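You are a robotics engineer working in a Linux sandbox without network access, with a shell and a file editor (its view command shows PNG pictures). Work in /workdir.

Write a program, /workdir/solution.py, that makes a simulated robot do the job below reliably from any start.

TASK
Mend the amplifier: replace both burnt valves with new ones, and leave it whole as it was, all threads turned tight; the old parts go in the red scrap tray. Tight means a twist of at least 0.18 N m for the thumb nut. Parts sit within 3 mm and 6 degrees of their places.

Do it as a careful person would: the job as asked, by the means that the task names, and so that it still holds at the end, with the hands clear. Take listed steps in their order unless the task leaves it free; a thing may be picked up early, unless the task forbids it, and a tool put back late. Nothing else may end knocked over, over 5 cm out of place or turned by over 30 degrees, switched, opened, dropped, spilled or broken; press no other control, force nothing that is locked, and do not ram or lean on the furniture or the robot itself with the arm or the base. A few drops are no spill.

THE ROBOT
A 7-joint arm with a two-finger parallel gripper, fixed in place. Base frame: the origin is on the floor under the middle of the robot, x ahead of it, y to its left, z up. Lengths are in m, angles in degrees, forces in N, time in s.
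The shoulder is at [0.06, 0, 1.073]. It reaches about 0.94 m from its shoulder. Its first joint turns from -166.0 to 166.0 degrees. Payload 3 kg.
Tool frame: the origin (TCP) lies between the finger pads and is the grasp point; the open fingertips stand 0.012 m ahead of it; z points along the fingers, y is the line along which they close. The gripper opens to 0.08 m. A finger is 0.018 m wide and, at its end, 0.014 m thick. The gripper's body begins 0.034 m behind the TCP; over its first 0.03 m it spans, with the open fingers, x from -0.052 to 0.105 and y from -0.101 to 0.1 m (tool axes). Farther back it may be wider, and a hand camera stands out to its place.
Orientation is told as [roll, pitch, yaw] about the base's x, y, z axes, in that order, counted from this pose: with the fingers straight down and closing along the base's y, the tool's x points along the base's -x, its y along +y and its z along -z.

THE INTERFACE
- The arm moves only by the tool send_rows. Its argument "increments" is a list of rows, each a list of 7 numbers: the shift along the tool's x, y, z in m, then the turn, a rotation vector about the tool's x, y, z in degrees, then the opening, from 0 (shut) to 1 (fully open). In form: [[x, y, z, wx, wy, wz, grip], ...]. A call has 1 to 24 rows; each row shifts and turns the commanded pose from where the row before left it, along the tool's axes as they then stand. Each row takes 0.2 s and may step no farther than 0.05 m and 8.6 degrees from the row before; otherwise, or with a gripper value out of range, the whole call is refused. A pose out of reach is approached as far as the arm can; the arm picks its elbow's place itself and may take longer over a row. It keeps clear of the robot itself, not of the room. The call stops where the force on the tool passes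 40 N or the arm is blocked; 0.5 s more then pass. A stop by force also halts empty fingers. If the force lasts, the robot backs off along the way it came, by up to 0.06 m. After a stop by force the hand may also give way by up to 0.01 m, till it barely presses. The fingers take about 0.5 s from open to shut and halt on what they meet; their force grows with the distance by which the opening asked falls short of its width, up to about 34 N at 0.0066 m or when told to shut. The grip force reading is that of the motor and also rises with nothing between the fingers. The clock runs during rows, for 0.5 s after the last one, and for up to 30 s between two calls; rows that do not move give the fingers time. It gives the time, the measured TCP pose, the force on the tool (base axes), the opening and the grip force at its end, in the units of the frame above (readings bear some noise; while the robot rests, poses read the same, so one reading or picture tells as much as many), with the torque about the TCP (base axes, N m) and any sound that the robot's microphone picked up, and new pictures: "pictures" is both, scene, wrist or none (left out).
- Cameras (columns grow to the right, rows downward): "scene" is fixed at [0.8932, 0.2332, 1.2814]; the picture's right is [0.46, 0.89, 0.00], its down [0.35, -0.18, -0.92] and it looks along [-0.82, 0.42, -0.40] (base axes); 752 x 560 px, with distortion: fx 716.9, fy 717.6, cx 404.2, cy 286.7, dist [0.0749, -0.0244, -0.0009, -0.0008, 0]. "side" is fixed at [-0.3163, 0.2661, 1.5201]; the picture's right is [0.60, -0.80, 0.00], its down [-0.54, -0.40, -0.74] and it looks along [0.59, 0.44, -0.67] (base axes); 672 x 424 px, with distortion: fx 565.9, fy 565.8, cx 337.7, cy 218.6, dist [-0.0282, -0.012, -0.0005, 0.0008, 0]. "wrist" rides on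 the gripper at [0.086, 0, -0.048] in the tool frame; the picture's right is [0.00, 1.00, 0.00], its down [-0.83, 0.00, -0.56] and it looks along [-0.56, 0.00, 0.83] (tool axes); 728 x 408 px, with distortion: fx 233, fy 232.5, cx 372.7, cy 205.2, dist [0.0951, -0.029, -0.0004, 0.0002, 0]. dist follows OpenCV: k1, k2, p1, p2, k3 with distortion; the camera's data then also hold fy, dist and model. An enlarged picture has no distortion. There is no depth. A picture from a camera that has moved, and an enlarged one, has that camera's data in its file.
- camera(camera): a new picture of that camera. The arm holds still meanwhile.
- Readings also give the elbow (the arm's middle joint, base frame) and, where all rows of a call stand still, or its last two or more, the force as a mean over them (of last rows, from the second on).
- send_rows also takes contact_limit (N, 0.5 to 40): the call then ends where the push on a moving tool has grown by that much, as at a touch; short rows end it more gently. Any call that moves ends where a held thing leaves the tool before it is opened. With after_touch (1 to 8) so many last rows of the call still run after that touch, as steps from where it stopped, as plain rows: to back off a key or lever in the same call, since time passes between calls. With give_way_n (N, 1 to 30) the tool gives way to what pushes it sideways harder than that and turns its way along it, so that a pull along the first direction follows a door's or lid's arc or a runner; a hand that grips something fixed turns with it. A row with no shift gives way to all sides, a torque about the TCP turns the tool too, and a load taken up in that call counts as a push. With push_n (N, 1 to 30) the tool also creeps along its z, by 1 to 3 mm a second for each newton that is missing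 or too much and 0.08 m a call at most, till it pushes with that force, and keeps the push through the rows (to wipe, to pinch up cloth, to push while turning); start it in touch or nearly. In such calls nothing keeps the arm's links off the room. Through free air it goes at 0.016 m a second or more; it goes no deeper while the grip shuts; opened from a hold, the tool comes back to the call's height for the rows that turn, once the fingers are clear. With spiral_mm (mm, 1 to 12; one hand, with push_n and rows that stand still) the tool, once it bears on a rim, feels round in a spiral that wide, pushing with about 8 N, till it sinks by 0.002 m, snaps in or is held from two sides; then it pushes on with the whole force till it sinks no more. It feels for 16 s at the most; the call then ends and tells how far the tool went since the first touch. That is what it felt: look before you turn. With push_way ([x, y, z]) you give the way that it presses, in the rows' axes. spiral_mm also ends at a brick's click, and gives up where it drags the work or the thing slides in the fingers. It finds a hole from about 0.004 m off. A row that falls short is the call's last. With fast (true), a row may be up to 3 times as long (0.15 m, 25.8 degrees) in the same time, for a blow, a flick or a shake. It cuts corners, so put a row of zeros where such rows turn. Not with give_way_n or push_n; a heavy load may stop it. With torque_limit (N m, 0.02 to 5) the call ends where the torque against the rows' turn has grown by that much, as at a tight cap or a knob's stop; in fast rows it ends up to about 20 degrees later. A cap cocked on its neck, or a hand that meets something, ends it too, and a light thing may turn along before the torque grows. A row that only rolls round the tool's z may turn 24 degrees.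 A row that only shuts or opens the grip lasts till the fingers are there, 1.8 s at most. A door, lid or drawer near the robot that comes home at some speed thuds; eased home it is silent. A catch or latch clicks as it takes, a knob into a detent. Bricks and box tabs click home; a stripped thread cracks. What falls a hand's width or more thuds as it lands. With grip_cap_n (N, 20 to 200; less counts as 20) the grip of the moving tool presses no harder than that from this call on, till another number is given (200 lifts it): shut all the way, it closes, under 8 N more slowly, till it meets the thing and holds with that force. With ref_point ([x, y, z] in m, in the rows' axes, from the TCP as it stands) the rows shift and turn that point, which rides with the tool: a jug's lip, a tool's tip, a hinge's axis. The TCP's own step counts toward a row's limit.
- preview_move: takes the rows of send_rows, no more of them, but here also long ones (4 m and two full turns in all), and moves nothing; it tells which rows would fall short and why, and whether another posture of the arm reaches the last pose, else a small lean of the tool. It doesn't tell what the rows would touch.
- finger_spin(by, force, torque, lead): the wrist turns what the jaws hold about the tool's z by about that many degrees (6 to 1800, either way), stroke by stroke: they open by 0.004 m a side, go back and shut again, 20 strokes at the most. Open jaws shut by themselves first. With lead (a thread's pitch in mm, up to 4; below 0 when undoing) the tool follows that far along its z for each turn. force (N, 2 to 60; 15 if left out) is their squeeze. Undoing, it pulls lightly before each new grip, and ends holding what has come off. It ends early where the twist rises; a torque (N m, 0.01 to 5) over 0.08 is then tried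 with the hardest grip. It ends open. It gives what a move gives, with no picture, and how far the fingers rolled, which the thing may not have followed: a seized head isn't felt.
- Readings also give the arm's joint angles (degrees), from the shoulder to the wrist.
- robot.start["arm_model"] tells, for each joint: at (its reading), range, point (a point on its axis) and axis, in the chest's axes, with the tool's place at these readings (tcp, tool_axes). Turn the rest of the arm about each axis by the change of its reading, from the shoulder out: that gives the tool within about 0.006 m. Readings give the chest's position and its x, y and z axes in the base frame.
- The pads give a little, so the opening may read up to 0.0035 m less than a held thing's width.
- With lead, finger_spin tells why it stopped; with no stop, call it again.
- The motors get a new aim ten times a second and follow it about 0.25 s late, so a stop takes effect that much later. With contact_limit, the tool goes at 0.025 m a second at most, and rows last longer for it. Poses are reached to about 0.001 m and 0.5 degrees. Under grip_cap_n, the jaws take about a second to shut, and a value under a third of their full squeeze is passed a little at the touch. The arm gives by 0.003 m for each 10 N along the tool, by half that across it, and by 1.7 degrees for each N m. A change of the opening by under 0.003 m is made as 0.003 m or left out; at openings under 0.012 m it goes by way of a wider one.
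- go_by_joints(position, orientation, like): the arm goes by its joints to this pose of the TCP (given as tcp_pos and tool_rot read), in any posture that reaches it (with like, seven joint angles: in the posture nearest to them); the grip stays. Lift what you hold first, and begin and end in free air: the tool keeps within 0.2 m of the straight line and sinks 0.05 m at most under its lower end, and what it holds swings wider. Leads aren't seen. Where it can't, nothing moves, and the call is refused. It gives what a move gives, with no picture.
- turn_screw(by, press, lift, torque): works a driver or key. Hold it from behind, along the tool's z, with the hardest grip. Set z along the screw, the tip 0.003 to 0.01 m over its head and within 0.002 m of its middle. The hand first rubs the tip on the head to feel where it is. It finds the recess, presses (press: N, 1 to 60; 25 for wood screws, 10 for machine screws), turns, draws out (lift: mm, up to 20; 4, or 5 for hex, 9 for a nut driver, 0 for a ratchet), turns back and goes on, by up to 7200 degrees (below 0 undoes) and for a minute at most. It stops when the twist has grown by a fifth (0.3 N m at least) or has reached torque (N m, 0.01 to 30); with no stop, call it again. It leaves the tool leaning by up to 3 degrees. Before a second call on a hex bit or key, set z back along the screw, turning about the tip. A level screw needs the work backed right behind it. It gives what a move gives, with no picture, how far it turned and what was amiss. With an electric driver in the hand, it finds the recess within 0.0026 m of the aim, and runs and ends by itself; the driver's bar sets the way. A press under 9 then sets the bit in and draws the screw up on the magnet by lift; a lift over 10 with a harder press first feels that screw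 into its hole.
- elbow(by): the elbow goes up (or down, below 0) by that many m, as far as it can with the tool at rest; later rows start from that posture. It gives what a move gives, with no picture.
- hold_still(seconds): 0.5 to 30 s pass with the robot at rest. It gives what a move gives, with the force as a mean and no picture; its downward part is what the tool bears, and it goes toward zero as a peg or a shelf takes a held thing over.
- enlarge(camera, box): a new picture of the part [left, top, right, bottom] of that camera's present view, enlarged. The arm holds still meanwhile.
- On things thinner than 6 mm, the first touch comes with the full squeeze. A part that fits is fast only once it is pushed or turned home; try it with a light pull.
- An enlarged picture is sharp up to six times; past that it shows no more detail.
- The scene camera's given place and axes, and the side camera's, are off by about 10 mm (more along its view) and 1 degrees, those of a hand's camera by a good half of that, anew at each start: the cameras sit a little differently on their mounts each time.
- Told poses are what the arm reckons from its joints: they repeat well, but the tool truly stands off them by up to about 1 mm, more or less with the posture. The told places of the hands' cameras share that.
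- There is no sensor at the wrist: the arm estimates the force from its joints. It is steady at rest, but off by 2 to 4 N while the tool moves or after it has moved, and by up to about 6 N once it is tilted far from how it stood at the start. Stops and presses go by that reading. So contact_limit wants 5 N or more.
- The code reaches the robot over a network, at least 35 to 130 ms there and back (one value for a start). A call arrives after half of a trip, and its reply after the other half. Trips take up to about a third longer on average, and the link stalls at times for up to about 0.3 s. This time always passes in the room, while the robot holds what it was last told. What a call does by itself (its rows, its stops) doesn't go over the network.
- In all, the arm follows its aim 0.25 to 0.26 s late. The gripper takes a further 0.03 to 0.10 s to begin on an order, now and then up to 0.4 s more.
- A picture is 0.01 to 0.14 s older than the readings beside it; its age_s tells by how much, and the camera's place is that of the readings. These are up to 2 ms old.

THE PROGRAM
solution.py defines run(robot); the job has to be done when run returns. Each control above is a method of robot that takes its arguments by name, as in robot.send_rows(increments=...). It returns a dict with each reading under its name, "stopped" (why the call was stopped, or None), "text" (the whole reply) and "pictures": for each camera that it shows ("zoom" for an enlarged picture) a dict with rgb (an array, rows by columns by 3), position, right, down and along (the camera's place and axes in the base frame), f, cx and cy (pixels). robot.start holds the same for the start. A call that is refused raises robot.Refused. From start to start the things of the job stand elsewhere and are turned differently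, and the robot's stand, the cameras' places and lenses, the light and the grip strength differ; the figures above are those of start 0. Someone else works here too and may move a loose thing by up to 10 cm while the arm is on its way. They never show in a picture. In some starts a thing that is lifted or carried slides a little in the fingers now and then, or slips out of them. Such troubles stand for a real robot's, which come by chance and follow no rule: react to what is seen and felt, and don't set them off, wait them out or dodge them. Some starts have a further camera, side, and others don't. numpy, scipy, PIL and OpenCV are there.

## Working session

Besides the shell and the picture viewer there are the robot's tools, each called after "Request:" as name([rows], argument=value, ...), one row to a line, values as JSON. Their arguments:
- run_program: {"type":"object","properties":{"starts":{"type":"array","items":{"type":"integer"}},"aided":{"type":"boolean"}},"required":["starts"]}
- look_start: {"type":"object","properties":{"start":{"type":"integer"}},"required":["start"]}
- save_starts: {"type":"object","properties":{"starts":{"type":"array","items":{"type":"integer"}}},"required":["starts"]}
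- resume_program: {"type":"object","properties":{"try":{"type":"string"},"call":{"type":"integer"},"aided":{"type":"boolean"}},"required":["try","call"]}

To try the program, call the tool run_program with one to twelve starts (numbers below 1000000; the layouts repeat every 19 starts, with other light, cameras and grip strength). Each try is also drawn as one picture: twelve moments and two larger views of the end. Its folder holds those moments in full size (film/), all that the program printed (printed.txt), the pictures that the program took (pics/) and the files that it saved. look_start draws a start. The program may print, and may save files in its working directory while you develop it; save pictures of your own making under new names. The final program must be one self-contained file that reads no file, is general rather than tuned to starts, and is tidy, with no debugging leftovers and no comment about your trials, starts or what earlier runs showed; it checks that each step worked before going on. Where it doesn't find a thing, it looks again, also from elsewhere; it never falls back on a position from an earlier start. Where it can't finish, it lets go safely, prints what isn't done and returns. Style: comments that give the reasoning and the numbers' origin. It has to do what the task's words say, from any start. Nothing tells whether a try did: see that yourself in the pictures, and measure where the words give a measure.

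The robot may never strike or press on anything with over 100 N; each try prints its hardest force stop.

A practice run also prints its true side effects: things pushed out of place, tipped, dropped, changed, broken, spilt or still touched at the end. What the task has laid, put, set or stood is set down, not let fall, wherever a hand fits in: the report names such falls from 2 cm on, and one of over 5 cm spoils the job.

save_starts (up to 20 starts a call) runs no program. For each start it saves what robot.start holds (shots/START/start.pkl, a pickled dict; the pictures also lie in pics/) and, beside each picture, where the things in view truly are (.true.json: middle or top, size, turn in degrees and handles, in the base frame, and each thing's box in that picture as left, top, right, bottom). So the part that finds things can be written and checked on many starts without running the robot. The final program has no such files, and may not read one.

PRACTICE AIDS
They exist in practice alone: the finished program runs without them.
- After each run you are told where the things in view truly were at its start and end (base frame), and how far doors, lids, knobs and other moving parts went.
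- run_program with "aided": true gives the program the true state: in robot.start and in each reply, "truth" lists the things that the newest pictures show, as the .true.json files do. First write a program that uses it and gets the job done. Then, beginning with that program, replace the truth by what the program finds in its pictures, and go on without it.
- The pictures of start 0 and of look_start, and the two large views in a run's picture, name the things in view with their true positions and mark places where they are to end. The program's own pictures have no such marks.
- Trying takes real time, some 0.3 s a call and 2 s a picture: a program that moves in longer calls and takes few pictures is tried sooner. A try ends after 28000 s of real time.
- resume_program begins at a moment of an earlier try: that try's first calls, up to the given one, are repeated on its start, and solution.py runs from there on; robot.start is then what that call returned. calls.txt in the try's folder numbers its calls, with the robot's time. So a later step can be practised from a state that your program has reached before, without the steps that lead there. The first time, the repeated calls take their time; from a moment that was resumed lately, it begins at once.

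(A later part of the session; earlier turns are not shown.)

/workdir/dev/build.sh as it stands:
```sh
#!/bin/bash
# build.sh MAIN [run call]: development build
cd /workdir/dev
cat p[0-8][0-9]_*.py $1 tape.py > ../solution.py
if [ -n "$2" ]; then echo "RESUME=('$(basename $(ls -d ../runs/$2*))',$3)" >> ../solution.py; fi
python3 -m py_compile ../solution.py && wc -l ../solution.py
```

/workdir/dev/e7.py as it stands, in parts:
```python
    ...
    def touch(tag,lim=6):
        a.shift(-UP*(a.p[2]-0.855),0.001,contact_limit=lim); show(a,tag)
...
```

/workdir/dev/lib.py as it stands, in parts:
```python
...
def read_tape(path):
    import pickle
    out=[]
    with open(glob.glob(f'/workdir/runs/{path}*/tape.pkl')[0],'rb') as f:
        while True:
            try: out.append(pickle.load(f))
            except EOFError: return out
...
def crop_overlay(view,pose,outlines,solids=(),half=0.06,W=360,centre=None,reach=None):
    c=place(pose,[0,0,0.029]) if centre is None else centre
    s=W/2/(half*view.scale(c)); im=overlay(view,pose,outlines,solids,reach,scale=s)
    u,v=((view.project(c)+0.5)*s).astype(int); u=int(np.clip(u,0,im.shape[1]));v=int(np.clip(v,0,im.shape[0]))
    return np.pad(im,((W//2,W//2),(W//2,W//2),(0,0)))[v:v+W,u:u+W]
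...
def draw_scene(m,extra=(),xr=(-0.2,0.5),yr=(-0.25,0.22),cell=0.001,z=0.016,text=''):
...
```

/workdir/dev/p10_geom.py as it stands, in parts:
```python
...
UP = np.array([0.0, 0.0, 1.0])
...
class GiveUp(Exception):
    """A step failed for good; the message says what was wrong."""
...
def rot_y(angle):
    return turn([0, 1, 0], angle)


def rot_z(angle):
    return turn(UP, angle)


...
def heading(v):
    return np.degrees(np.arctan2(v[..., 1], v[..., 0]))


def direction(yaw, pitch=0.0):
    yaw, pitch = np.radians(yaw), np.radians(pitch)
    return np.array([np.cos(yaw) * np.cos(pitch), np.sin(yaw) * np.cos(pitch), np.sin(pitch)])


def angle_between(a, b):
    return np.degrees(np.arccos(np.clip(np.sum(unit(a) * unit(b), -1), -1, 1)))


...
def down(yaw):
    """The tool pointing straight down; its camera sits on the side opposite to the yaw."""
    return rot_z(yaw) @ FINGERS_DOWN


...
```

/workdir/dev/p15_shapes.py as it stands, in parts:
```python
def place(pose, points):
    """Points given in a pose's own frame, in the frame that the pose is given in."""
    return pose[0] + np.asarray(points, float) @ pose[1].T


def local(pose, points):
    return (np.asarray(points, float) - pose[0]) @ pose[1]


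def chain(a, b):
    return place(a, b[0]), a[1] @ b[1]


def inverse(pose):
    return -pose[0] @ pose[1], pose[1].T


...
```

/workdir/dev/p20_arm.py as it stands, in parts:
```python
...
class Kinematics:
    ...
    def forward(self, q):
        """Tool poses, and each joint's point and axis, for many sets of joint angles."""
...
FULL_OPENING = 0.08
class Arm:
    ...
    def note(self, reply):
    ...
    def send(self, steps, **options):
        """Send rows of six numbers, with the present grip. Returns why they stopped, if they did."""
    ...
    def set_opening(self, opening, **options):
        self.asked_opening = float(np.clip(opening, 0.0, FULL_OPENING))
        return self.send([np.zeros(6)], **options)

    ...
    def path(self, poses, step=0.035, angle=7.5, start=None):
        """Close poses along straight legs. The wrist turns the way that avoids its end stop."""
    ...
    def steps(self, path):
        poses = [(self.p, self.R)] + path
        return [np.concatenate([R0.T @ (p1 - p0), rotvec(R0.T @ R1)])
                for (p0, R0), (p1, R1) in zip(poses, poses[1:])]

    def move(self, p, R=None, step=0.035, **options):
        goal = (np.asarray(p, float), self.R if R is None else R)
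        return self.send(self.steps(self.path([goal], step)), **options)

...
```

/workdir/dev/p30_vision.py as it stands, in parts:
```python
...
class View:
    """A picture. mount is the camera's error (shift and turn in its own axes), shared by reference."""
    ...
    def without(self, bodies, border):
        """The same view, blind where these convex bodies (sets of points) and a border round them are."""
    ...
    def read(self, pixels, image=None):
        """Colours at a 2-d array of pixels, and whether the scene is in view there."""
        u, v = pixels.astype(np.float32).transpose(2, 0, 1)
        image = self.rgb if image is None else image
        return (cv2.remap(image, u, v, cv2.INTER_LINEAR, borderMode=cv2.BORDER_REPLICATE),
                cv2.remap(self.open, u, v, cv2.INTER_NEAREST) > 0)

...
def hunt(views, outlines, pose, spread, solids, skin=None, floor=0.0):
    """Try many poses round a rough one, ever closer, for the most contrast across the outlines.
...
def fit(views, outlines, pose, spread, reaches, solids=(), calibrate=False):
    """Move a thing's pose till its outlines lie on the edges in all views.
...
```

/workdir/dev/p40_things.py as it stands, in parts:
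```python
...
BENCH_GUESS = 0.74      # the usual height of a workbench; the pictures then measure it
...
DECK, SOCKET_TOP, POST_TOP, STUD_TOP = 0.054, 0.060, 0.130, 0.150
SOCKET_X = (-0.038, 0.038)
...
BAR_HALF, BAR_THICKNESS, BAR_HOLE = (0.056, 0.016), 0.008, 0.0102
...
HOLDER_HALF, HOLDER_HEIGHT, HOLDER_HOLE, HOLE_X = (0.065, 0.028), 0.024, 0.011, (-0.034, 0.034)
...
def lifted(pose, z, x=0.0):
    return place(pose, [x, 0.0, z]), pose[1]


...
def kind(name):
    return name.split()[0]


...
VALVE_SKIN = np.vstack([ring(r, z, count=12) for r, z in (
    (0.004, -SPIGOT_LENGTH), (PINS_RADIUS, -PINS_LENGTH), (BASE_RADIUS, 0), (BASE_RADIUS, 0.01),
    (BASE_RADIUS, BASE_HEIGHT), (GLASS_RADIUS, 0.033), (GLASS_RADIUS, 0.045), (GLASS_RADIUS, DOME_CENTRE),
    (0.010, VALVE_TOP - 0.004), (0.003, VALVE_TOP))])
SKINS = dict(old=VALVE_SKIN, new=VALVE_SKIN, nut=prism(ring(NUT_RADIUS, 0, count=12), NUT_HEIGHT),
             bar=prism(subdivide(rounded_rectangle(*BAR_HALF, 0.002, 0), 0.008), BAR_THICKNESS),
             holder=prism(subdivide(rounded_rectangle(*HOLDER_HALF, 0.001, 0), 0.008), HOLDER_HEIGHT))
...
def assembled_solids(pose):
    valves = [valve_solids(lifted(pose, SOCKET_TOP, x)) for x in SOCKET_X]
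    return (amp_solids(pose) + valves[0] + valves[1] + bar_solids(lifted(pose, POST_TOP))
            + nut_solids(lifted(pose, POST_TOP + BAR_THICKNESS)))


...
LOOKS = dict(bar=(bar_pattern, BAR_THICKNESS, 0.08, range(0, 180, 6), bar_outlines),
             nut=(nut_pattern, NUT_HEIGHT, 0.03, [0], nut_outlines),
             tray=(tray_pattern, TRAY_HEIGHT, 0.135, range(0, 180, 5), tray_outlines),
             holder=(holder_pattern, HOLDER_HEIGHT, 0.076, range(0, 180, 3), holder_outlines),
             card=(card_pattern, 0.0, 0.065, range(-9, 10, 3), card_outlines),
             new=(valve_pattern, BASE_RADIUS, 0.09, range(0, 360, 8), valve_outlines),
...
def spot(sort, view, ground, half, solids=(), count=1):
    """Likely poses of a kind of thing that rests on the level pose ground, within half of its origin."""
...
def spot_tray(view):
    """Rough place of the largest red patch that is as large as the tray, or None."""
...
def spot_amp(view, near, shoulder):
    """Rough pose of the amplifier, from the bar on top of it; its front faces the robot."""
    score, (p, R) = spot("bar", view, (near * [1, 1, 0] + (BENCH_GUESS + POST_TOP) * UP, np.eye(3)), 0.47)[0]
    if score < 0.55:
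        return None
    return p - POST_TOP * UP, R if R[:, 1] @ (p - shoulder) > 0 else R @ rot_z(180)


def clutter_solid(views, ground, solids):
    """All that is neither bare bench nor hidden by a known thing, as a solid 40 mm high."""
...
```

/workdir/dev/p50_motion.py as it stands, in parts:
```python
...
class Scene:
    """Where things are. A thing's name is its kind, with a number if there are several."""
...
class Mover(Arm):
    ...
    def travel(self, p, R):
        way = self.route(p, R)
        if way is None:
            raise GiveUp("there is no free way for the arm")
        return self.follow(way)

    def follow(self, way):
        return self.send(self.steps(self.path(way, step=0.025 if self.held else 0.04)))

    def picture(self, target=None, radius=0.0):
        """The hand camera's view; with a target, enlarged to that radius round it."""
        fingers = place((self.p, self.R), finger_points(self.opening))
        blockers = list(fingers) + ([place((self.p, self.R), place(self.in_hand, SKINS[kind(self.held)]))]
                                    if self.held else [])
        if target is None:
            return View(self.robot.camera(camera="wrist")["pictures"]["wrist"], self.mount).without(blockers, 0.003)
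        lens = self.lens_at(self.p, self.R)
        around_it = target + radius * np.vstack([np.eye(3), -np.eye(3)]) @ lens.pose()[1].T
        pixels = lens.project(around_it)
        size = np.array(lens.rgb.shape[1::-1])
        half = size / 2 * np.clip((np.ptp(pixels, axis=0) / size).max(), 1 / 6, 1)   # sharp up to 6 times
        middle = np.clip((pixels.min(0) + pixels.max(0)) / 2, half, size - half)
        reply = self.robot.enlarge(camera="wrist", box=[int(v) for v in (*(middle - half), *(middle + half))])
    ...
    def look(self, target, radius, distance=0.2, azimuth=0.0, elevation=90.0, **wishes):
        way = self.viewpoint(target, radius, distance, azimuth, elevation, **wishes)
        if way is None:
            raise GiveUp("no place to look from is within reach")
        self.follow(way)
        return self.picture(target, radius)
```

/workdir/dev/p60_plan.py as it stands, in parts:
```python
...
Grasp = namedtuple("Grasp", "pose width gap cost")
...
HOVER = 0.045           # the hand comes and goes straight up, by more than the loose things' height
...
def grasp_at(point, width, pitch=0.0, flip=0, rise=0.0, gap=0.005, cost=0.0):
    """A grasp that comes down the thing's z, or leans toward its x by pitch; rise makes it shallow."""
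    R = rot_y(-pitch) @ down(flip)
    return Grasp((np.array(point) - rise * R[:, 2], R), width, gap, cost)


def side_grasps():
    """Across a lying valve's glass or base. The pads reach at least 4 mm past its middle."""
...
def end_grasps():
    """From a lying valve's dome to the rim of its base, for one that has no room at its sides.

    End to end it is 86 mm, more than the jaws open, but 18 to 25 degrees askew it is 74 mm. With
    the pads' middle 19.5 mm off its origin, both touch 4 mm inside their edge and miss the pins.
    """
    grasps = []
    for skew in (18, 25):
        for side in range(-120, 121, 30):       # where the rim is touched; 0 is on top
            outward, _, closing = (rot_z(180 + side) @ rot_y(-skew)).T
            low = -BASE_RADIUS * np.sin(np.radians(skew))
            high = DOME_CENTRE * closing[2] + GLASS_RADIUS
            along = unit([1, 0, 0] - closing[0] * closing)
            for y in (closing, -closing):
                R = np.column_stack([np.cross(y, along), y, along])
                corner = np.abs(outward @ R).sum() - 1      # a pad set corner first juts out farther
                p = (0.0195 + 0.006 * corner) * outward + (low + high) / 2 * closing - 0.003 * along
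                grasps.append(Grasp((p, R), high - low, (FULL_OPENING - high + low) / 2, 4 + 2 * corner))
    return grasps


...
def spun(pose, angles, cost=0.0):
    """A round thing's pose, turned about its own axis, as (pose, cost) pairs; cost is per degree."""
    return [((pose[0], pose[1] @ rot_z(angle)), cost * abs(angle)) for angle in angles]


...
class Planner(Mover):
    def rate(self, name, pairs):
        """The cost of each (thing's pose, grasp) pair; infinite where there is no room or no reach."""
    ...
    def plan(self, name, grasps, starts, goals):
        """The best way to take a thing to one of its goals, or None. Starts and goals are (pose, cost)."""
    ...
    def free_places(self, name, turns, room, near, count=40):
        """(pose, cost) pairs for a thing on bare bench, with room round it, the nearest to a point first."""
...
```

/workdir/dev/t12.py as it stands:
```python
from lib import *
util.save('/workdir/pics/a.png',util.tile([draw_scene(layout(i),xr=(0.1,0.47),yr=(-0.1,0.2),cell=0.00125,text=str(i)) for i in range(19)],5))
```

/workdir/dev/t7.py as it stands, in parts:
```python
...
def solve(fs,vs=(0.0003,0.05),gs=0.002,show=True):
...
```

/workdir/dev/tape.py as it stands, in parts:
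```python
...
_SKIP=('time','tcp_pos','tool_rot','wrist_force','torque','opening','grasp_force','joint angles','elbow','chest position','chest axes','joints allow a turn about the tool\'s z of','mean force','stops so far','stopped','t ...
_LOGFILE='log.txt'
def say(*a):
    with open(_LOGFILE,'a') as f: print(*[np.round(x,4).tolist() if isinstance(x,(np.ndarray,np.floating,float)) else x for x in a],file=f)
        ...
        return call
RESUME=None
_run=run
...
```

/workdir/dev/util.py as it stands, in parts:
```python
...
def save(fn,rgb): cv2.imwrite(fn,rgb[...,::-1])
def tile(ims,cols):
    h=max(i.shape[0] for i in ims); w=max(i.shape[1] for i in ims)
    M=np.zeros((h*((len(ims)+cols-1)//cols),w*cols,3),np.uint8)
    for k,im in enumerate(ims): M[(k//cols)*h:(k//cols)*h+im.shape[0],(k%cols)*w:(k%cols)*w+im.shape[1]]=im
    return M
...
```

```bash
cd /workdir/dev; python3 - <<'E'
s=open('p60_plan.py').read()
s=s.replace('''                p = (0.0195 + 0.006 * corner) * outward + (low + high) / 2 * closing - 0.003 * along
                grasps.append(Grasp((p, R), high - low, (FULL_OPENING - high + low) / 2, 4 + 2 * corner))
''','''                p = (0.0198 + 0.006 * corner) * outward + (low + high) / 2 * closing
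                grasps += [Grasp((p - rise * along, R), high - low, (FULL_OPENING - high + low) / 2, 2 * corner + cost)
                           for rise, cost in ((0.003, 4.0), (0.006, 5.0))]
''')
open('p60_plan.py','w').write(s)

s=open('p50_motion.py').read()
s=s.replace('''    def follow(self, way):
        return self.send(self.steps(self.path(way, step=0.025 if self.held else 0.04)))
''','''    def follow(self, way):
        """Go along a way. The arm lets its elbow sag over time, so that is raised when it gets low."""
        self.raise_elbow()
        stopped = self.send(self.steps(self.path(way, step=0.025 if self.held else 0.04)))
        if stopped == "out of reach":
            self.raise_elbow()
            stopped = self.move(*way[-1], step=0.02)
        return stopped

    def raise_elbow(self):
        q, reached = self.kin.solve(self.p, self.R)
        if reached[0] and abs(self.q[2] - q[0, 2]) > 15:
            sag = self.kin.forward(q)[2][0, 3, 2] - self.kin.forward(self.q[None])[2][0, 3, 2]
            if sag > 0.005:
                self.note(self.robot.elbow(by=float(sag)))
''')
open('p50_motion.py','w').write(s)
E
cat > p70_find.py <<'E'


# ---------------------------------------------------------------------------------------------
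# Finding the things on the bench, and finding them again.
# ---------------------------------------------------------------------------------------------

NEW, OLD = ("new 0", "new 1"), ("old 0", "old 1")
# The least pattern score and outline share that are taken for the thing itself.
CONVINCING = dict(bar=(0.5, 0.5), nut=(0.4, 0.5), tray=(0.45, 0.5), holder=(0.8, 0.45), card=(0.5, 0.15),
                  new=(0.4, 0.45), old=(0.3, 0.4))


def is_valve(name):
    return kind(name) in ("new", "old")


def standing(pose):
    return pose[1][2, 2] > 0.7


def middle(name, pose):
    return place(pose, [0, 0, 0.029 if is_valve(name) else 0.008])


class Finder(Planner):
    def amp(self, x=0.0, y=0.0, z=0.0):
        return place(self.scene.poses["amp"], [x, y, z])

    def front(self):
        """The azimuth that the amplifier's front panel faces."""
        return heading(-self.scene.poses["amp"][1][:, 1])

    def ground(self, point, level=None):
        return np.append(point[:2], self.scene.bench if level is None else level), self.scene.poses["amp"][1]

    def find_amp(self):
        """Look down on the benches, first where the fixed cameras show the red tray."""
        pictures = self.robot.start["pictures"]
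        trays = [spot_tray(View(pictures[camera])) for camera in pictures if camera != "wrist"]
        azimuths = [self.kin.azimuth(tray) + 15 for tray in trays if tray is not None]
        here = self.kin.azimuth(self.p)
        azimuths += sorted(range(-140, 141, 40), key=lambda azimuth: abs(azimuth - here))
        for azimuth in azimuths:
            # From 0.4 m over the bench, the wide hand camera takes in all of it.
            self.travel(self.kin.shoulder * [1, 1, 0] + 0.45 * direction(azimuth) + (BENCH_GUESS + 0.41) * UP, down(azimuth))
            view = self.picture()
            tray = spot_tray(view)
            amp = None if tray is None else spot_amp(view, tray, self.kin.shoulder)
            if amp is not None and self.calibrate(amp):
                return view, tray
        raise GiveUp("the amplifier was not found")

    def set_amp(self, amp):
        self.scene.bench = amp[0][2]
        self.scene.poses.update(amp=amp, bar=lifted(amp, POST_TOP), nut=lifted(amp, POST_TOP + BAR_THICKNESS))
        self.scene.poses.update({name: lifted(amp, SOCKET_TOP, x) for name, x in zip(OLD, SOCKET_X)})

    def calibrate(self, rough):
        """Measure the amplifier from six sides, which also tells how the hand camera sits on its mount."""
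        self.set_amp(rough)
        self.scene.poses["card"] = self.amp(0.42, 0.14), rough[1]       # till it is measured: a wide one
        views = []
        for side, elevation, distance, lean in ((0, 75, 0.36, -20), (0, 85, 0.2, 0), (-80, 60, 0.2, 0),
                                                (0, 45, 0.18, 25), (80, 60, 0.2, 0), (170, 80, 0.22, 0)):
            yaw = self.front() + 180 + side
            views.append(self.look(self.amp(0, -0.005, 0.10), 0.075, distance, yaw + 180, elevation,
                                   yaw=yaw, lean=lean * np.cross(-UP, direction(yaw))))
        amp, share = fit(views, whole_amp_outlines, rough, [0.02, 0.02, 0.02, 0.03, 0.03, 5],
                         [0.014, 0.01, 0.006, 0.003, 0.002, 0.0015, 0.001], assembled_solids(rough), calibrate=True)
        say('calibrate', amp[0], heading(amp[1][:, 0]), share, self.mount)
        if share < 0.6:
            self.mount[:] = 0
            self.scene = Scene()
            return False
        self.set_amp((amp[0], rot_z(heading(amp[1][:, 0]))))
        return True

    def masked(self, views, name):
        """Views in which a valve's dark neighbours cannot be taken for its own edges."""
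        poses = self.scene.poses
        return [view.without([place(poses["holder"], SKINS["holder"])], 0.0005) for view in views] \
            if is_valve(name) and "holder" in poses else views

    def measure(self, name, views, pose, rough=True):
        """A resting thing's pose and the share of its outlines that the views confirm."""
        outlines, solids = LOOKS[kind(name)][4], self.scene.solids(name, "bench", "clutter")
        if not is_valve(name):
            reaches = [0.008, 0.005, 0.003, 0.0015, 0.001] if rough else [0.003, 0.0015, 0.001]
            return fit(views, outlines, pose, [0.01, 0.01, 0.0007, 0.05, 0.05, 5], reaches, solids)
        if standing(pose):
            return fit(views, outlines, pose, [0.002, 0.002, 0.0005, 1, 1, 0.01], [0.003, 0.002, 0.001], solids)
        views = self.masked(views, name)
        if rough:
            floor = place(pose, VALVE_SKIN)[:, 2].min()
            pose = hunt(views, outlines, pose, [0.006, 0.006, 0.003, 4, 4, 8], solids, VALVE_SKIN, floor)
        pose, share = fit(views, outlines, pose, [0.002, 0.002, 0.0007, 1, 1, 3], [0.002, 0.0015, 0.001], solids)
        # On its base and its thinner glass it dips by 2 degrees; steeper, its pins rest on something.
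        tilt = angle_between(pose[1][:, 2], UP)
        R = rot_z(heading(pose[1][:, 2])) @ rot_y(92.0 if abs(tilt - 92) < 5 else tilt)
        return (place(pose, [0, 0, 0.006]) - 0.006 * R[:, 2], R), share

    def close_views(self, name, pose):
        if is_valve(name) and not standing(pose):
            pins = heading(-pose[1][:, 2])
            sides = [(pins, 88), (pins - 50, 60), (pins + 50, 60)]
        else:
            sides = [(self.front(), 80), (self.front() + 40, 55)]
        radius = dict(tray=0.125, holder=0.085, bar=0.07, nut=0.03).get(kind(name), 0.06)
        return [self.look(middle(name, pose), radius, 0.12 + radius, *side) for side in sides]

    def pick_out(self, name, view, centre, half, level=None):
        """Find a thing in a wide view: the likeliest places are looked at closely till one is it."""
        least_score, least_share = CONVINCING[kind(name)]
        self.scene.poses.pop(name, None)
        solids = self.scene.solids("bench", "clutter")
        for score, pose in spot(kind(name), view, self.ground(centre, level), half, solids, count=3):
            if score < least_score:
                break
            pose, share = self.measure(name, [view] if kind(name) in ("tray", "card") else self.close_views(name, pose), pose)
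            say('pick_out', name, score, share, middle(name, pose), heading(pose[1][:, 2 if is_valve(name) else 0]))
            if share > least_share:
                self.scene.poses[name] = pose
                return True
        return False

    def holes(self):
        return [lifted(self.scene.poses["holder"], HOLDER_HEIGHT, x) for x in HOLE_X]

    def survey(self):
        overview, tray = self.find_amp()
        right = self.look(self.amp(0.29, -0.01), 0.19, 0.33, self.front(), 80)
        self.pick_out("card", right, self.amp(0.29, 0.16), (0.2, 0.05))
        self.pick_out("tray", right, tray, 0.06)
        self.pick_out("holder", right, self.amp(0.29, 0.03), 0.12)
        front = self.look(self.amp(0.0, -0.12), 0.2, 0.3, self.front(), 88)
        for name in NEW:
            self.pick_out(name, right, self.amp(0.29, 0.03), 0.13) or self.pick_out(name, front, self.amp(0, -0.12), (0.2, 0.08))
        self.scene.clutter = [clutter_solid([overview, right, front], self.scene.poses["amp"], self.scene.solids("bench"))]
E
cat > p80_handle.py <<'E'


# ---------------------------------------------------------------------------------------------
# Taking and putting.
# ---------------------------------------------------------------------------------------------

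TOUCH = 6.0             # N; the force reading is off by up to 4 N while the arm moves


class Handler(Finder):
    def lower(self, p, R, beyond=0.0):
        """Go straight down to a pose, feeling for a touch. Returns how far above it the hand ended."""
        self.move(p - beyond * UP, R, step=0.004, contact_limit=TOUCH)
        return self.p[2] - p[2]

    def take(self, plan, force=20):
        name, grasp = plan.name, plan.grasp
        p, R = chain(plan.start, grasp.pose)
        self.asked_opening = grasp.width + 2 * grasp.gap
        self.travel(p + HOVER * UP, R)
        pose, share = self.measure(name, [self.picture(middle(name, plan.start), 0.06)], plan.start, rough=False)
        say('hover', share, 1000 * local((middle(name, plan.start), R), middle(name, pose)))
        p = p + (middle(name, pose) - middle(name, plan.start)) * [1, 1, 0]
        self.move(p + 0.028 * UP, R)
        left = self.lower(p, R)
        say('left', left, 1000 * local((p, R), self.p))
        self.set_opening(0.0, grip_cap_n=force)
        self.held, self.in_hand = name, inverse(grasp.pose)
        del self.scene.poses[name]
        self.move(p + HOVER * UP, R, step=0.01)

    def put(self, plan):
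        p, R = chain(plan.goal, plan.grasp.pose)
        self.travel(p + HOVER * UP, R)
        self.picture(middle(self.held, chain((self.p, self.R), self.in_hand)), 0.06)
        self.move(p + 0.02 * UP, R)
        left = self.lower(p, R, 0.004)
        say('left', left, 1000 * local((p, R), self.p))
        self.scene.poses[self.held] = chain((self.p, self.R), self.in_hand)
        self.held = None
        self.set_opening(plan.grasp.width + 2 * plan.grasp.gap)
        self.move(p + HOVER * UP, R, step=0.015)
E
cat > e9.py <<'E'

def run(robot):
    m=Handler(robot); m.survey(); P=m.scene.poses
    _pk.dump((P,m.mount),open('scene.pkl','wb'))
    G=side_grasps(); E=end_grasps()
    for rep in range(4):
        left=[n for n in NEW if n in P and not standing(P[n])]
        holes=[h for h in m.holes() if all(np.linalg.norm(P[n][0]-h[0])>0.015 for n in NEW if n in P)]
        goals=[g for h in holes for g in spun(h,range(0,360,15))]
        plans=[m.plan(n,[g for g in G if g.pose[1][2,2]<-0.1],spun(P[n],range(-24,25,6),0.1),goals) for n in left]
        plans=[p for p in plans if p and p.cost<7]
        if not plans:
            for n in left:
                goals=m.free_places(n,[(rot_z(m.front()+y)@rot_y(92),0) for y in (-90,-45,0,45,90)],0.02,m.amp(0.05,-0.13))
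                plans+=[m.plan(n,E,spun(P[n],range(-48,49,8),0.02),goals),m.plan(n,G,spun(P[n],range(-24,25,6),0.1),goals)]
            plans=[p for p in plans if p]
        if not plans: break
        pl=min(plans,key=lambda p:p.cost)
        say('PLAN',pl.name,pl.cost,pl.grasp.pose[0],pl.grasp.pose[1][:,2],pl.grasp.width,'goal',middle(pl.name,pl.goal))
        m.take(pl); m.put(pl)
        if standing(pl.goal):
            for az in (0,90,180,270): m.look(middle(pl.name,pl.goal)-0.015*UP,0.04,0.16,m.front()+az,50)
        else:
            P[pl.name],share=m.measure(pl.name,m.close_views(pl.name,pl.goal),pl.goal); say('relook',share,middle(pl.name,P[pl.name]))
E
./build.sh e9.py
```

```text
1446 ../solution.py
```

Request:
run_program(starts=[6,16], aided=true)

```text
start 6: the program ran to its end; ended at 193 s after 114 calls; force stops 0; side effects: none; picture: runs/013_start6/film.png
truly, at the start (base frame, m): retainer bar middle [0.244, 0.583, 0.874], turned -45.0 degrees; power valve middle [0.444, 0.376, 0.755], turned -141.0 degrees; power valve middle [0.6, 0.408, 0.755], turned 115.0 degrees; thumb nut middle [0.244, 0.583, 0.885], turned -45.0 degrees; burnt valve middle [0.217, 0.61, 0.829], turned -45.0 degrees; burnt valve middle [0.271, 0.556, 0.829], turned -45.0 degrees; red scrap tray top [0.372, 0.292, 0.744], turned 137.0 degrees
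truly, at the end (base frame, m): retainer bar middle [0.244, 0.583, 0.874], turned -45.0 degrees; power valve middle [0.444, 0.376, 0.755], turned -141.0 degrees; power valve middle [0.185, 0.46, 0.755], turned -55.0 degrees; thumb nut middle [0.244, 0.583, 0.885], turned -45.0 degrees; burnt valve middle [0.217, 0.61, 0.829], turned -45.0 degrees; burnt valve middle [0.271, 0.556, 0.829], turned -45.0 degrees; red scrap tray top [0.372, 0.292, 0.744], turned 137.0 degrees; amplifier chassis middle [0.269, 0.608, 0.815], turned -45.0 degrees; scrap tray middle [0.372, 0.292, 0.756], turned -43.0 degrees; valve holder middle [0.475, 0.426, 0.752], turned -45.0 degrees; leaflet middle [0.474, 0.671, 0.882], turned -45.0 degrees; switch washer middle [0.453, 0.164, 0.756], turned -45.0 degrees

start 16: the program ran to its end; ended at 195 s after 113 calls; force stops 0; side effects: none; picture: runs/013_start16/film.png
truly, at the start (base frame, m): retainer bar middle [0.456, 0.513, 0.874], turned -45.0 degrees; power valve middle [0.676, 0.294, 0.755], turned -146.0 degrees; power valve middle [0.757, 0.295, 0.755], turned -4.0 degrees; thumb nut middle [0.456, 0.513, 0.885], turned -45.0 degrees; burnt valve middle [0.429, 0.54, 0.829], turned -45.0 degrees; burnt valve middle [0.483, 0.486, 0.829], turned -45.0 degrees; red scrap tray top [0.573, 0.239, 0.744], turned 126.0 degrees; scrap tray middle [0.573, 0.239, 0.756], turned -54.0 degrees; amplifier chassis middle [0.481, 0.537, 0.815], turned -45.0 degrees
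truly, at the end (base frame, m): retainer bar middle [0.456, 0.513, 0.874], turned -45.0 degrees; power valve middle [0.676, 0.294, 0.755], turned -146.0 degrees; power valve middle [0.395, 0.387, 0.755], turned 145.0 degrees; thumb nut middle [0.456, 0.513, 0.885], turned -45.0 degrees; burnt valve middle [0.429, 0.54, 0.829], turned -45.0 degrees; burnt valve middle [0.483, 0.486, 0.829], turned -45.0 degrees; red scrap tray top [0.573, 0.239, 0.744], turned 126.0 degrees; amplifier chassis middle [0.481, 0.537, 0.815], turned -45.0 degrees; scrap tray middle [0.573, 0.239, 0.756], turned -54.0 degrees; valve holder middle [0.683, 0.373, 0.752], turned -46.0 degrees; leaflet middle [0.71, 0.582, 0.882], turned -45.0 degrees; switch washer middle [0.655, 0.112, 0.756], turned -46.0 degrees
```

```bash
cd /workdir/runs; cat > /workdir/dev/lg <<'E'
#!/bin/bash
# lg RUN [from] [to] : compact log (notes, stops and unusual replies only); ALL=1 for everything
f=$(ls -d /workdir/runs/$1*/log.txt | head -1)
awk -v a=${2:-0} -v b=${3:-99999} -v all=${ALL:-0} '/^#/{n=substr($1,2)+0} n>=a&&n<=b{ if(all||$0!~/^#/||$0!~/(\] *$|enlarge|camera)/) print ($0~/^#/?"":"@" n " ") $0}' $f | sed -e 's/, /,/g' | cut -c1-${W:-230}
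E
chmod +x /workdir/dev/lg; /workdir/dev/lg 013_start6; /workdir/dev/lg 013_start16
```

```text
@15 calibrate [0.2446,0.5828,0.739] -44.9943 0.9169 [-0.005,-0.0009,-0.001,0.0026,0.1794,-0.6057]
@17 pick_out card 1.0 1.0 [0.5694,0.4676,0.747] -45.4364
@17 pick_out tray 0.7554 1.0 [0.372,0.291,0.7466] -43.4195
@21 pick_out holder 1.4918 0.9654 [0.4758,0.425,0.7473] 134.9586
@30 pick_out new 0 0.8964 0.7007 [0.6013,0.4076,0.7542] 34.3535
@36 pick_out new 1 0.8134 0.7211 [0.4446,0.3762,0.7542] 138.8962
@36 PLAN new 0 2.4937 [-0.005,0.0,0.01] [1.0,0.0,-0.0] 0.032 goal [0.1841,0.4587,0.7546]
@38 hover 0.7559 [-0.366,-0.019,0.3408]
@40 left -0.0012 [-0.1946,-0.2317,1.18]
#48 send_r 7r contact=6.0 t88 [0.1977,0.4721,0.7594] [0,-2,45] F [2,0,2] o 0.0308 20 q [82,28,-6,137,9,13,23] stopped in row 7: the force on the tool changed by as much as was asked; the commanded pose now lies on the row's line,a
@48 left -0.0009 [-0.2028,-0.1379,0.9041]
@56 relook 0.7246 [0.1856,0.4584,0.7544]
@56 PLAN new 0 0.7412 [-0.002,0.0,0.04] [1.0,0.0,-0.0] 0.0286 goal [0.1841,0.4587,0.7546]
@59 hover 0.7174 [-0.5691,-0.058,0.1121]
@61 left -0.0003 [-0.8457,-0.0284,0.2955]
#67 send_r 7r contact=6.0 t121 [0.1767,0.4512,0.7555] [0,-2,45] F [0,-2,2] o 0.0274 21 q [91,27,-11,141,22,11,15] stopped in row 7: the force on the tool changed by as much as was asked; the commanded pose now lies on the row's li
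@67 left -0.0008 [-0.457,-0.0643,0.7677]
@75 relook 0.7204 [0.1836,0.4569,0.754]
@75 PLAN new 0 0.8329 [-0.002,0.0,0.04] [1.0,0.0,-0.0] 0.0286 goal [0.1841,0.4587,0.7546]
@78 hover 0.7539 [-0.9802,-0.1911,-0.0467]
@80 left 0.0002 [1.1542,0.3155,-0.2556]
#87 send_r 6r contact=6.0 t155 [0.1766,0.4511,0.7558] [0,-2,45] F [0,0,0] o 0.0274 21 q [99,28,-17,140,34,13,6] stopped in row 6: the force on the tool changed by as much as was asked; the commanded pose now lies on the row's line
@87 left -0.0005 [-0.3262,-0.0643,0.4629]
@96 relook 0.7478 [0.1854,0.458,0.754]
@96 PLAN new 0 0.7926 [-0.0049,0.0,0.0409] [0.9848,0.0,-0.1736] 0.0286 goal [0.1841,0.4587,0.7546]
@98 hover 0.8189 [-0.7077,-0.1356,0.3223]
@100 left -0.0001 [0.0598,-0.6238,0.064]
#106 send_r 7r contact=6.0 t184 [0.1759,0.4509,0.7586] [0,12,-135] F [0,0,0] o 0.0277 17 q [93,28,-16,146,-9,-3,-137] stopped in row 7: the force on the tool changed by as much as was asked; the commanded pose now lies on the row'
@106 left -0.0005 [0.5478,-0.2893,0.6718]
@114 relook 0.7992 [0.1857,0.4591,0.7542]
@14 calibrate [0.4552,0.5116,0.7395] -45.1209 0.8915 [-0.0014,-0.0034,-0.0021,-0.1918,-0.0763,0.2283]
@17 pick_out card 1.0 0.9375 [0.8051,0.3781,0.7475] -45.1808
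@17 pick_out tray 0.8153 1.0 [0.5718,0.2381,0.7468] 126.3204
@21 pick_out holder 1.4904 0.9846 [0.6824,0.3726,0.7479] 133.5649
@29 pick_out new 0 0.7925 0.4738 [0.757,0.2926,0.7578] -80.2662
@36 pick_out new 1 0.7145 0.7231 [0.675,0.2933,0.7549] 133.3764
@36 PLAN new 0 2.0072 [-0.005,0.0,0.032] [1.0,0.0,-0.0] 0.0286 goal [0.3945,0.3877,0.7552]
@38 hover 0.5128 [-0.4044,0.3773,0.0811]
@40 left -0.0012 [-0.3224,0.2229,1.2076]
#46 send_r 6r contact=6.0 t86 [0.3921,0.3856,0.7645] [0,-2,45] F [0,-1,-1] o 0.0277 16 q [61,29,-9,134,16,16,-7] stopped in row 6: the force on the tool changed by as much as was asked; the commanded pose now lies on the row's lin
@46 left 0.0044 [-0.1916,0.2049,-4.4358]
@54 relook 0.5877 [0.3925,0.3908,0.7549]
@54 PLAN new 0 0.7393 [-0.002,0.0,0.04] [1.0,0.0,-0.0] 0.0286 goal [0.3945,0.3877,0.7552]
@57 hover 0.6762 [-1.3351,-0.2114,0.0656]
@59 left -0.0002 [0.0707,0.3218,0.2078]
#65 send_r 6r contact=6.0 t118 [0.3864,0.3795,0.7563] [0,-2,45] F [0,0,0] o 0.0277 17 q [66,30,-13,135,24,15,-13] stopped in row 6: the force on the tool changed by as much as was asked; the commanded pose now lies on the row's li
@65 left -0.0005 [0.4327,-0.0955,0.4681]
@73 relook 0.6426 [0.3903,0.3897,0.7546]
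@73 PLAN new 0 0.8063 [-0.002,0.0,0.04] [1.0,0.0,-0.0] 0.0286 goal [0.3945,0.3877,0.7552]
@76 hover 0.7283 [-1.2427,-0.2187,0.2887]
@78 left 0.0004 [-0.3746,-0.5561,-0.3858]
#85 send_r 6r contact=6.0 t151 [0.3855,0.3791,0.7563] [0,-2,45] F [0,-3,0] o 0.0277 17 q [69,30,-15,135,28,15,-16] stopped in row 6: the force on the tool changed by as much as was asked; the commanded pose now lies on the row's l
@85 left -0.0005 [1.3521,0.2561,0.436]
@93 relook 0.6178 [0.3929,0.3855,0.7547]
@93 PLAN new 0 0.7792 [-0.002,0.0,0.04] [1.0,0.0,-0.0] 0.0286 goal [0.3945,0.3877,0.7552]
@96 hover 0.7285 [-1.4705,-0.1073,0.191]
@98 left -0.0 [-0.1824,-0.8305,0.0091]
#105 send_r 7r contact=6.0 t184 [0.3868,0.3795,0.7561] [0,-2,45] F [1,-2,0] o 0.0273 21 q [70,31,-16,134,29,16,-17] stopped in row 7: the force on the tool changed by as much as was asked; the commanded pose now lies on the row's 
@105 left -0.0007 [0.1564,-0.3778,0.6778]
@113 relook 0.6889 [0.3944,0.386,0.7548]
```

```bash
cd /workdir/dev; cat >> lib.py <<'E'
_H={}; exec(open('/workdir/dev/tape.py').read().split('RESUME=None')[0],_H)
def say(*a):
    if VERBOSE: print(*[np.round(x,4).tolist() if isinstance(x,(np.ndarray,np.floating,float)) else x for x in a])
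VERBOSE=False
_H['_LOGFILE']='/tmp/replay_log.txt'
def replay(run,upto=10**6):
    return _H['Tape'](None,read_tape(run),upto,None)
E
cat > t16.py <<'E'
from t13 import *
ims=[]
for run in('013_start6','013_start16'):
    m=Handler(replay(run)); m.survey(); P=m.scene.poses
    print(m.kin.low,m.kin.high)
    ims.append(draw_scene(m,xr=(-0.4,0.7),yr=(-0.4,0.3),cell=0.0015))
    goals=m.free_places('new 0',[(rot_z(m.front()+y)@rot_y(92),0) for y in (-90,-45,0,45,90)],0.02,m.amp(0.05,-0.13))
    P['new 0']=goals[0][0]
    for pitch in (50,60,70,80):
      for flip in (0,180):
        g=grasp_at([0,0,0.045],0.0286,pitch,flip,0.005)
        H=holes(m); c=m.rate('new 0',[(p,g) for p,_ in H]); c0=m.rate('new 0',[(P['new 0'],g)])
        print(pitch,flip,np.round(c0,1),np.isfinite(c).sum(),np.round(np.sort(c)[:5],1))
util.save('/workdir/pics/a.png',util.tile(ims,2))
E
python3 t16.py
```

```text
Traceback (most recent call last):
  File "/workdir/dev/t16.py", line 4, in <module>
    m=Handler(replay(run)); m.survey(); P=m.scene.poses
                            ~~~~~~~~^^
  File "<string>", line 1323, in survey
  File "<string>", line 1238, in find_amp
  File "<string>", line 985, in travel
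  File "<string>", line 989, in follow
  File "<string>", line 1001, in raise_elbow
  File "<string>", line 35, in call
NameError: name 'np' is not defined. Did you mean: 'self.np'?
```

View /workdir/pics/a.png

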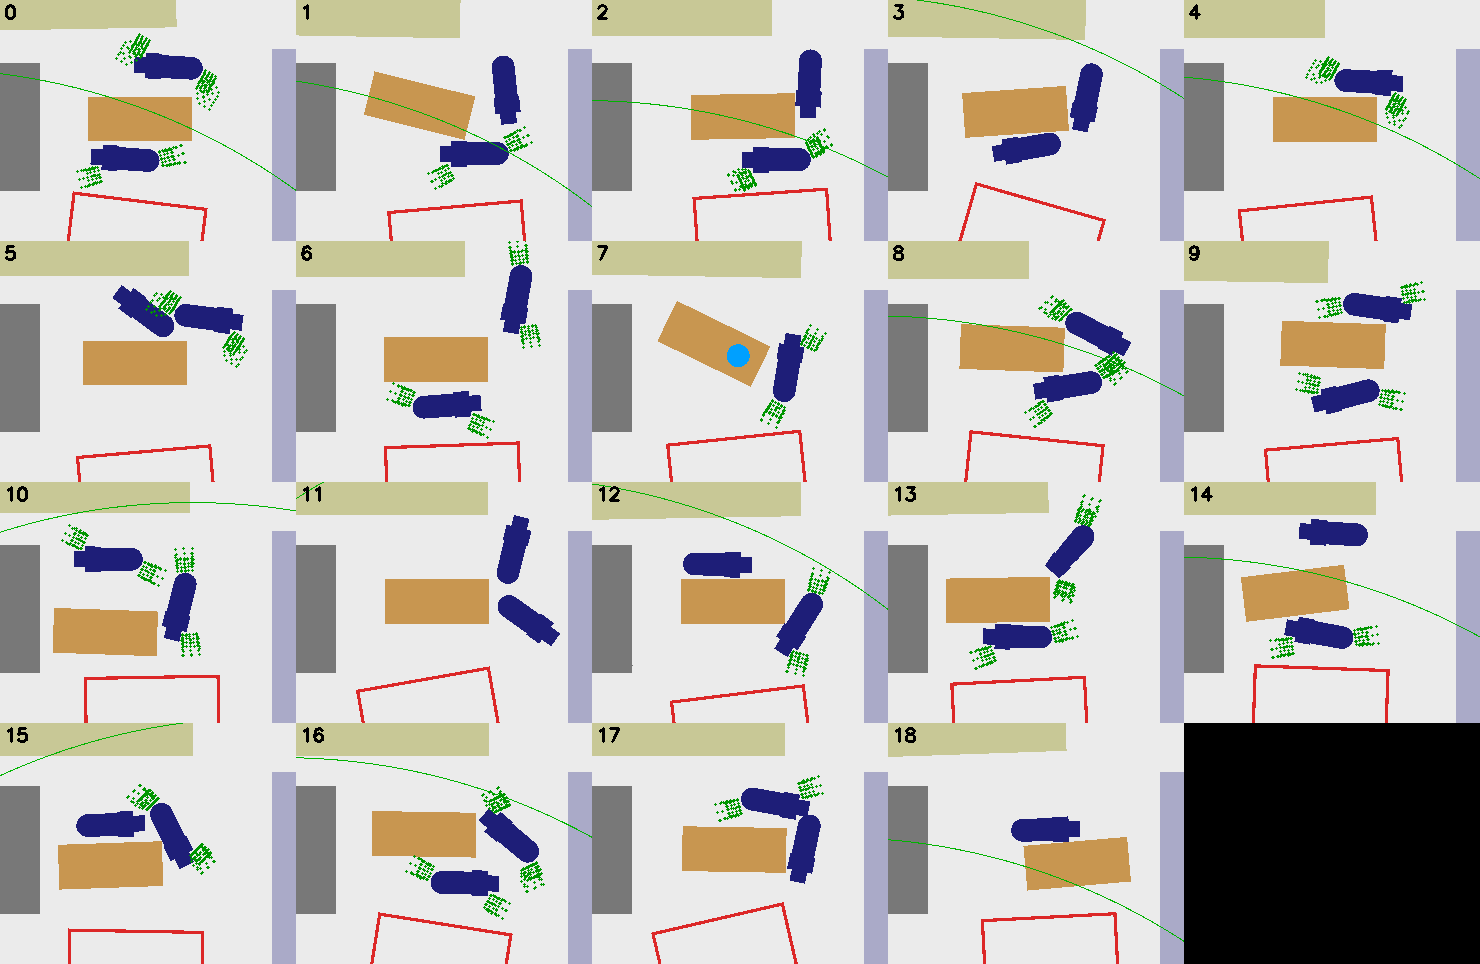

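```bash
cd /workdir/dev; sed -i "s/^_H={}; exec/_H={'np':np}; exec/" lib.py; python3 t16.py && echo ok
```

```text
[-164.  -99. -164.    6. -164.  -33. -209.] [164.  99. 164. 174. 164. 179. 119.]
50 0 [inf] 2 [2.9 3.6 inf inf inf]
50 180 [inf] 16 [0.7 0.7 0.7 0.7 0.7]
60 0 [inf] 1 [3.2 inf inf inf inf]
60 180 [inf] 13 [1. 1. 1. 1. 1.]
70 0 [inf] 0 [inf inf inf inf inf]
70 180 [inf] 10 [1.6 2.2 2.2 2.2 3. ]
80 0 [inf] 0 [inf inf inf inf inf]
80 180 [inf] 0 [inf inf inf inf inf]
[-164.  -99. -164.    6. -164.  -33. -209.] [164.  99. 164. 174. 164. 179. 119.]
50 0 [inf] 2 [3.3 3.6 inf inf inf]
50 180 [inf] 18 [0.7 0.7 0.7 0.7 0.7]
60 0 [inf] 0 [inf inf inf inf inf]
60 180 [inf] 10 [1. 1. 1. 1. 1.]
70 0 [inf] 0 [inf inf inf inf inf]
70 180 [inf] 7 [2.  2.1 2.2 2.2 3.4]
80 0 [inf] 0 [inf inf inf inf inf]
80 180 [inf] 0 [inf inf inf inf inf]
ok
```

View /workdir/pics/a.png

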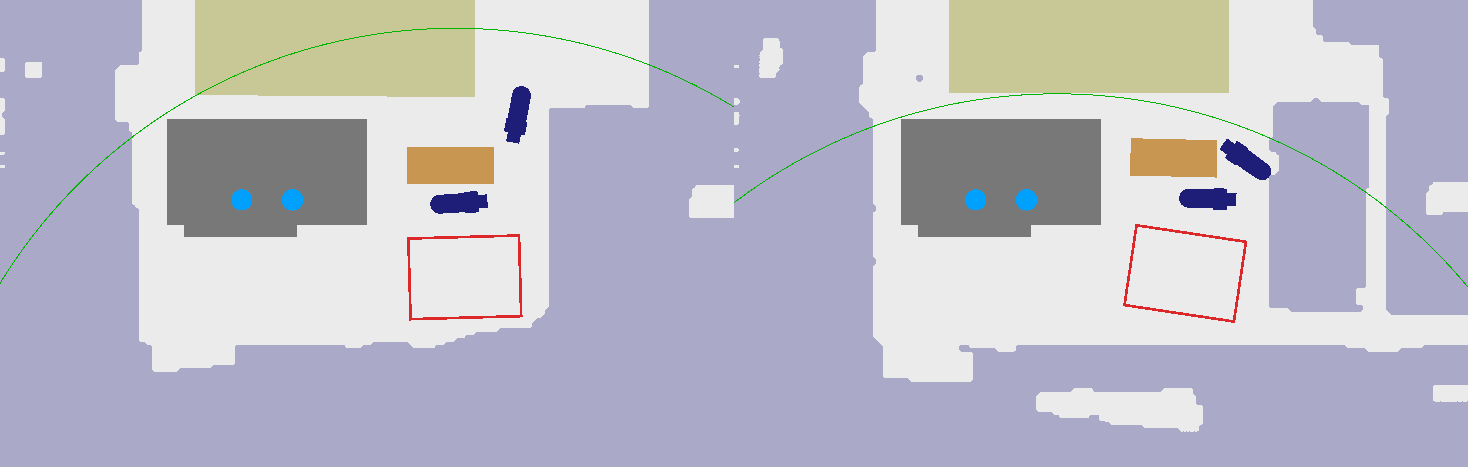

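```bash
cd /workdir/dev; cat > t17.py <<'E'
from lib import *
class H(Handler):
    def measure(self,name,views,pose,rough=True):
        r=super().measure(name,views,pose,rough)
        if is_valve(name):
            print(name,np.round(middle(name,r[0]),4),angle_between(r[0][1][:,2],UP),r[1])
            for v in self.masked(views,name): ims.append(crop_overlay(v,r[0],valve_outlines,self.scene.solids(name,'bench','clutter'),W=480,reach=0.0015))
        return r
ims=[]
m=H(replay('013_start16')); m.survey()
util.save('/workdir/pics/a.png',util.tile(ims,3))
E
python3 t17.py
```

```text
new 0 [0.757  0.2926 0.7578] 84.62053583117388 0.4737943836910546
new 1 [0.675  0.2933 0.7549] 92.0 0.7230863582829523
```

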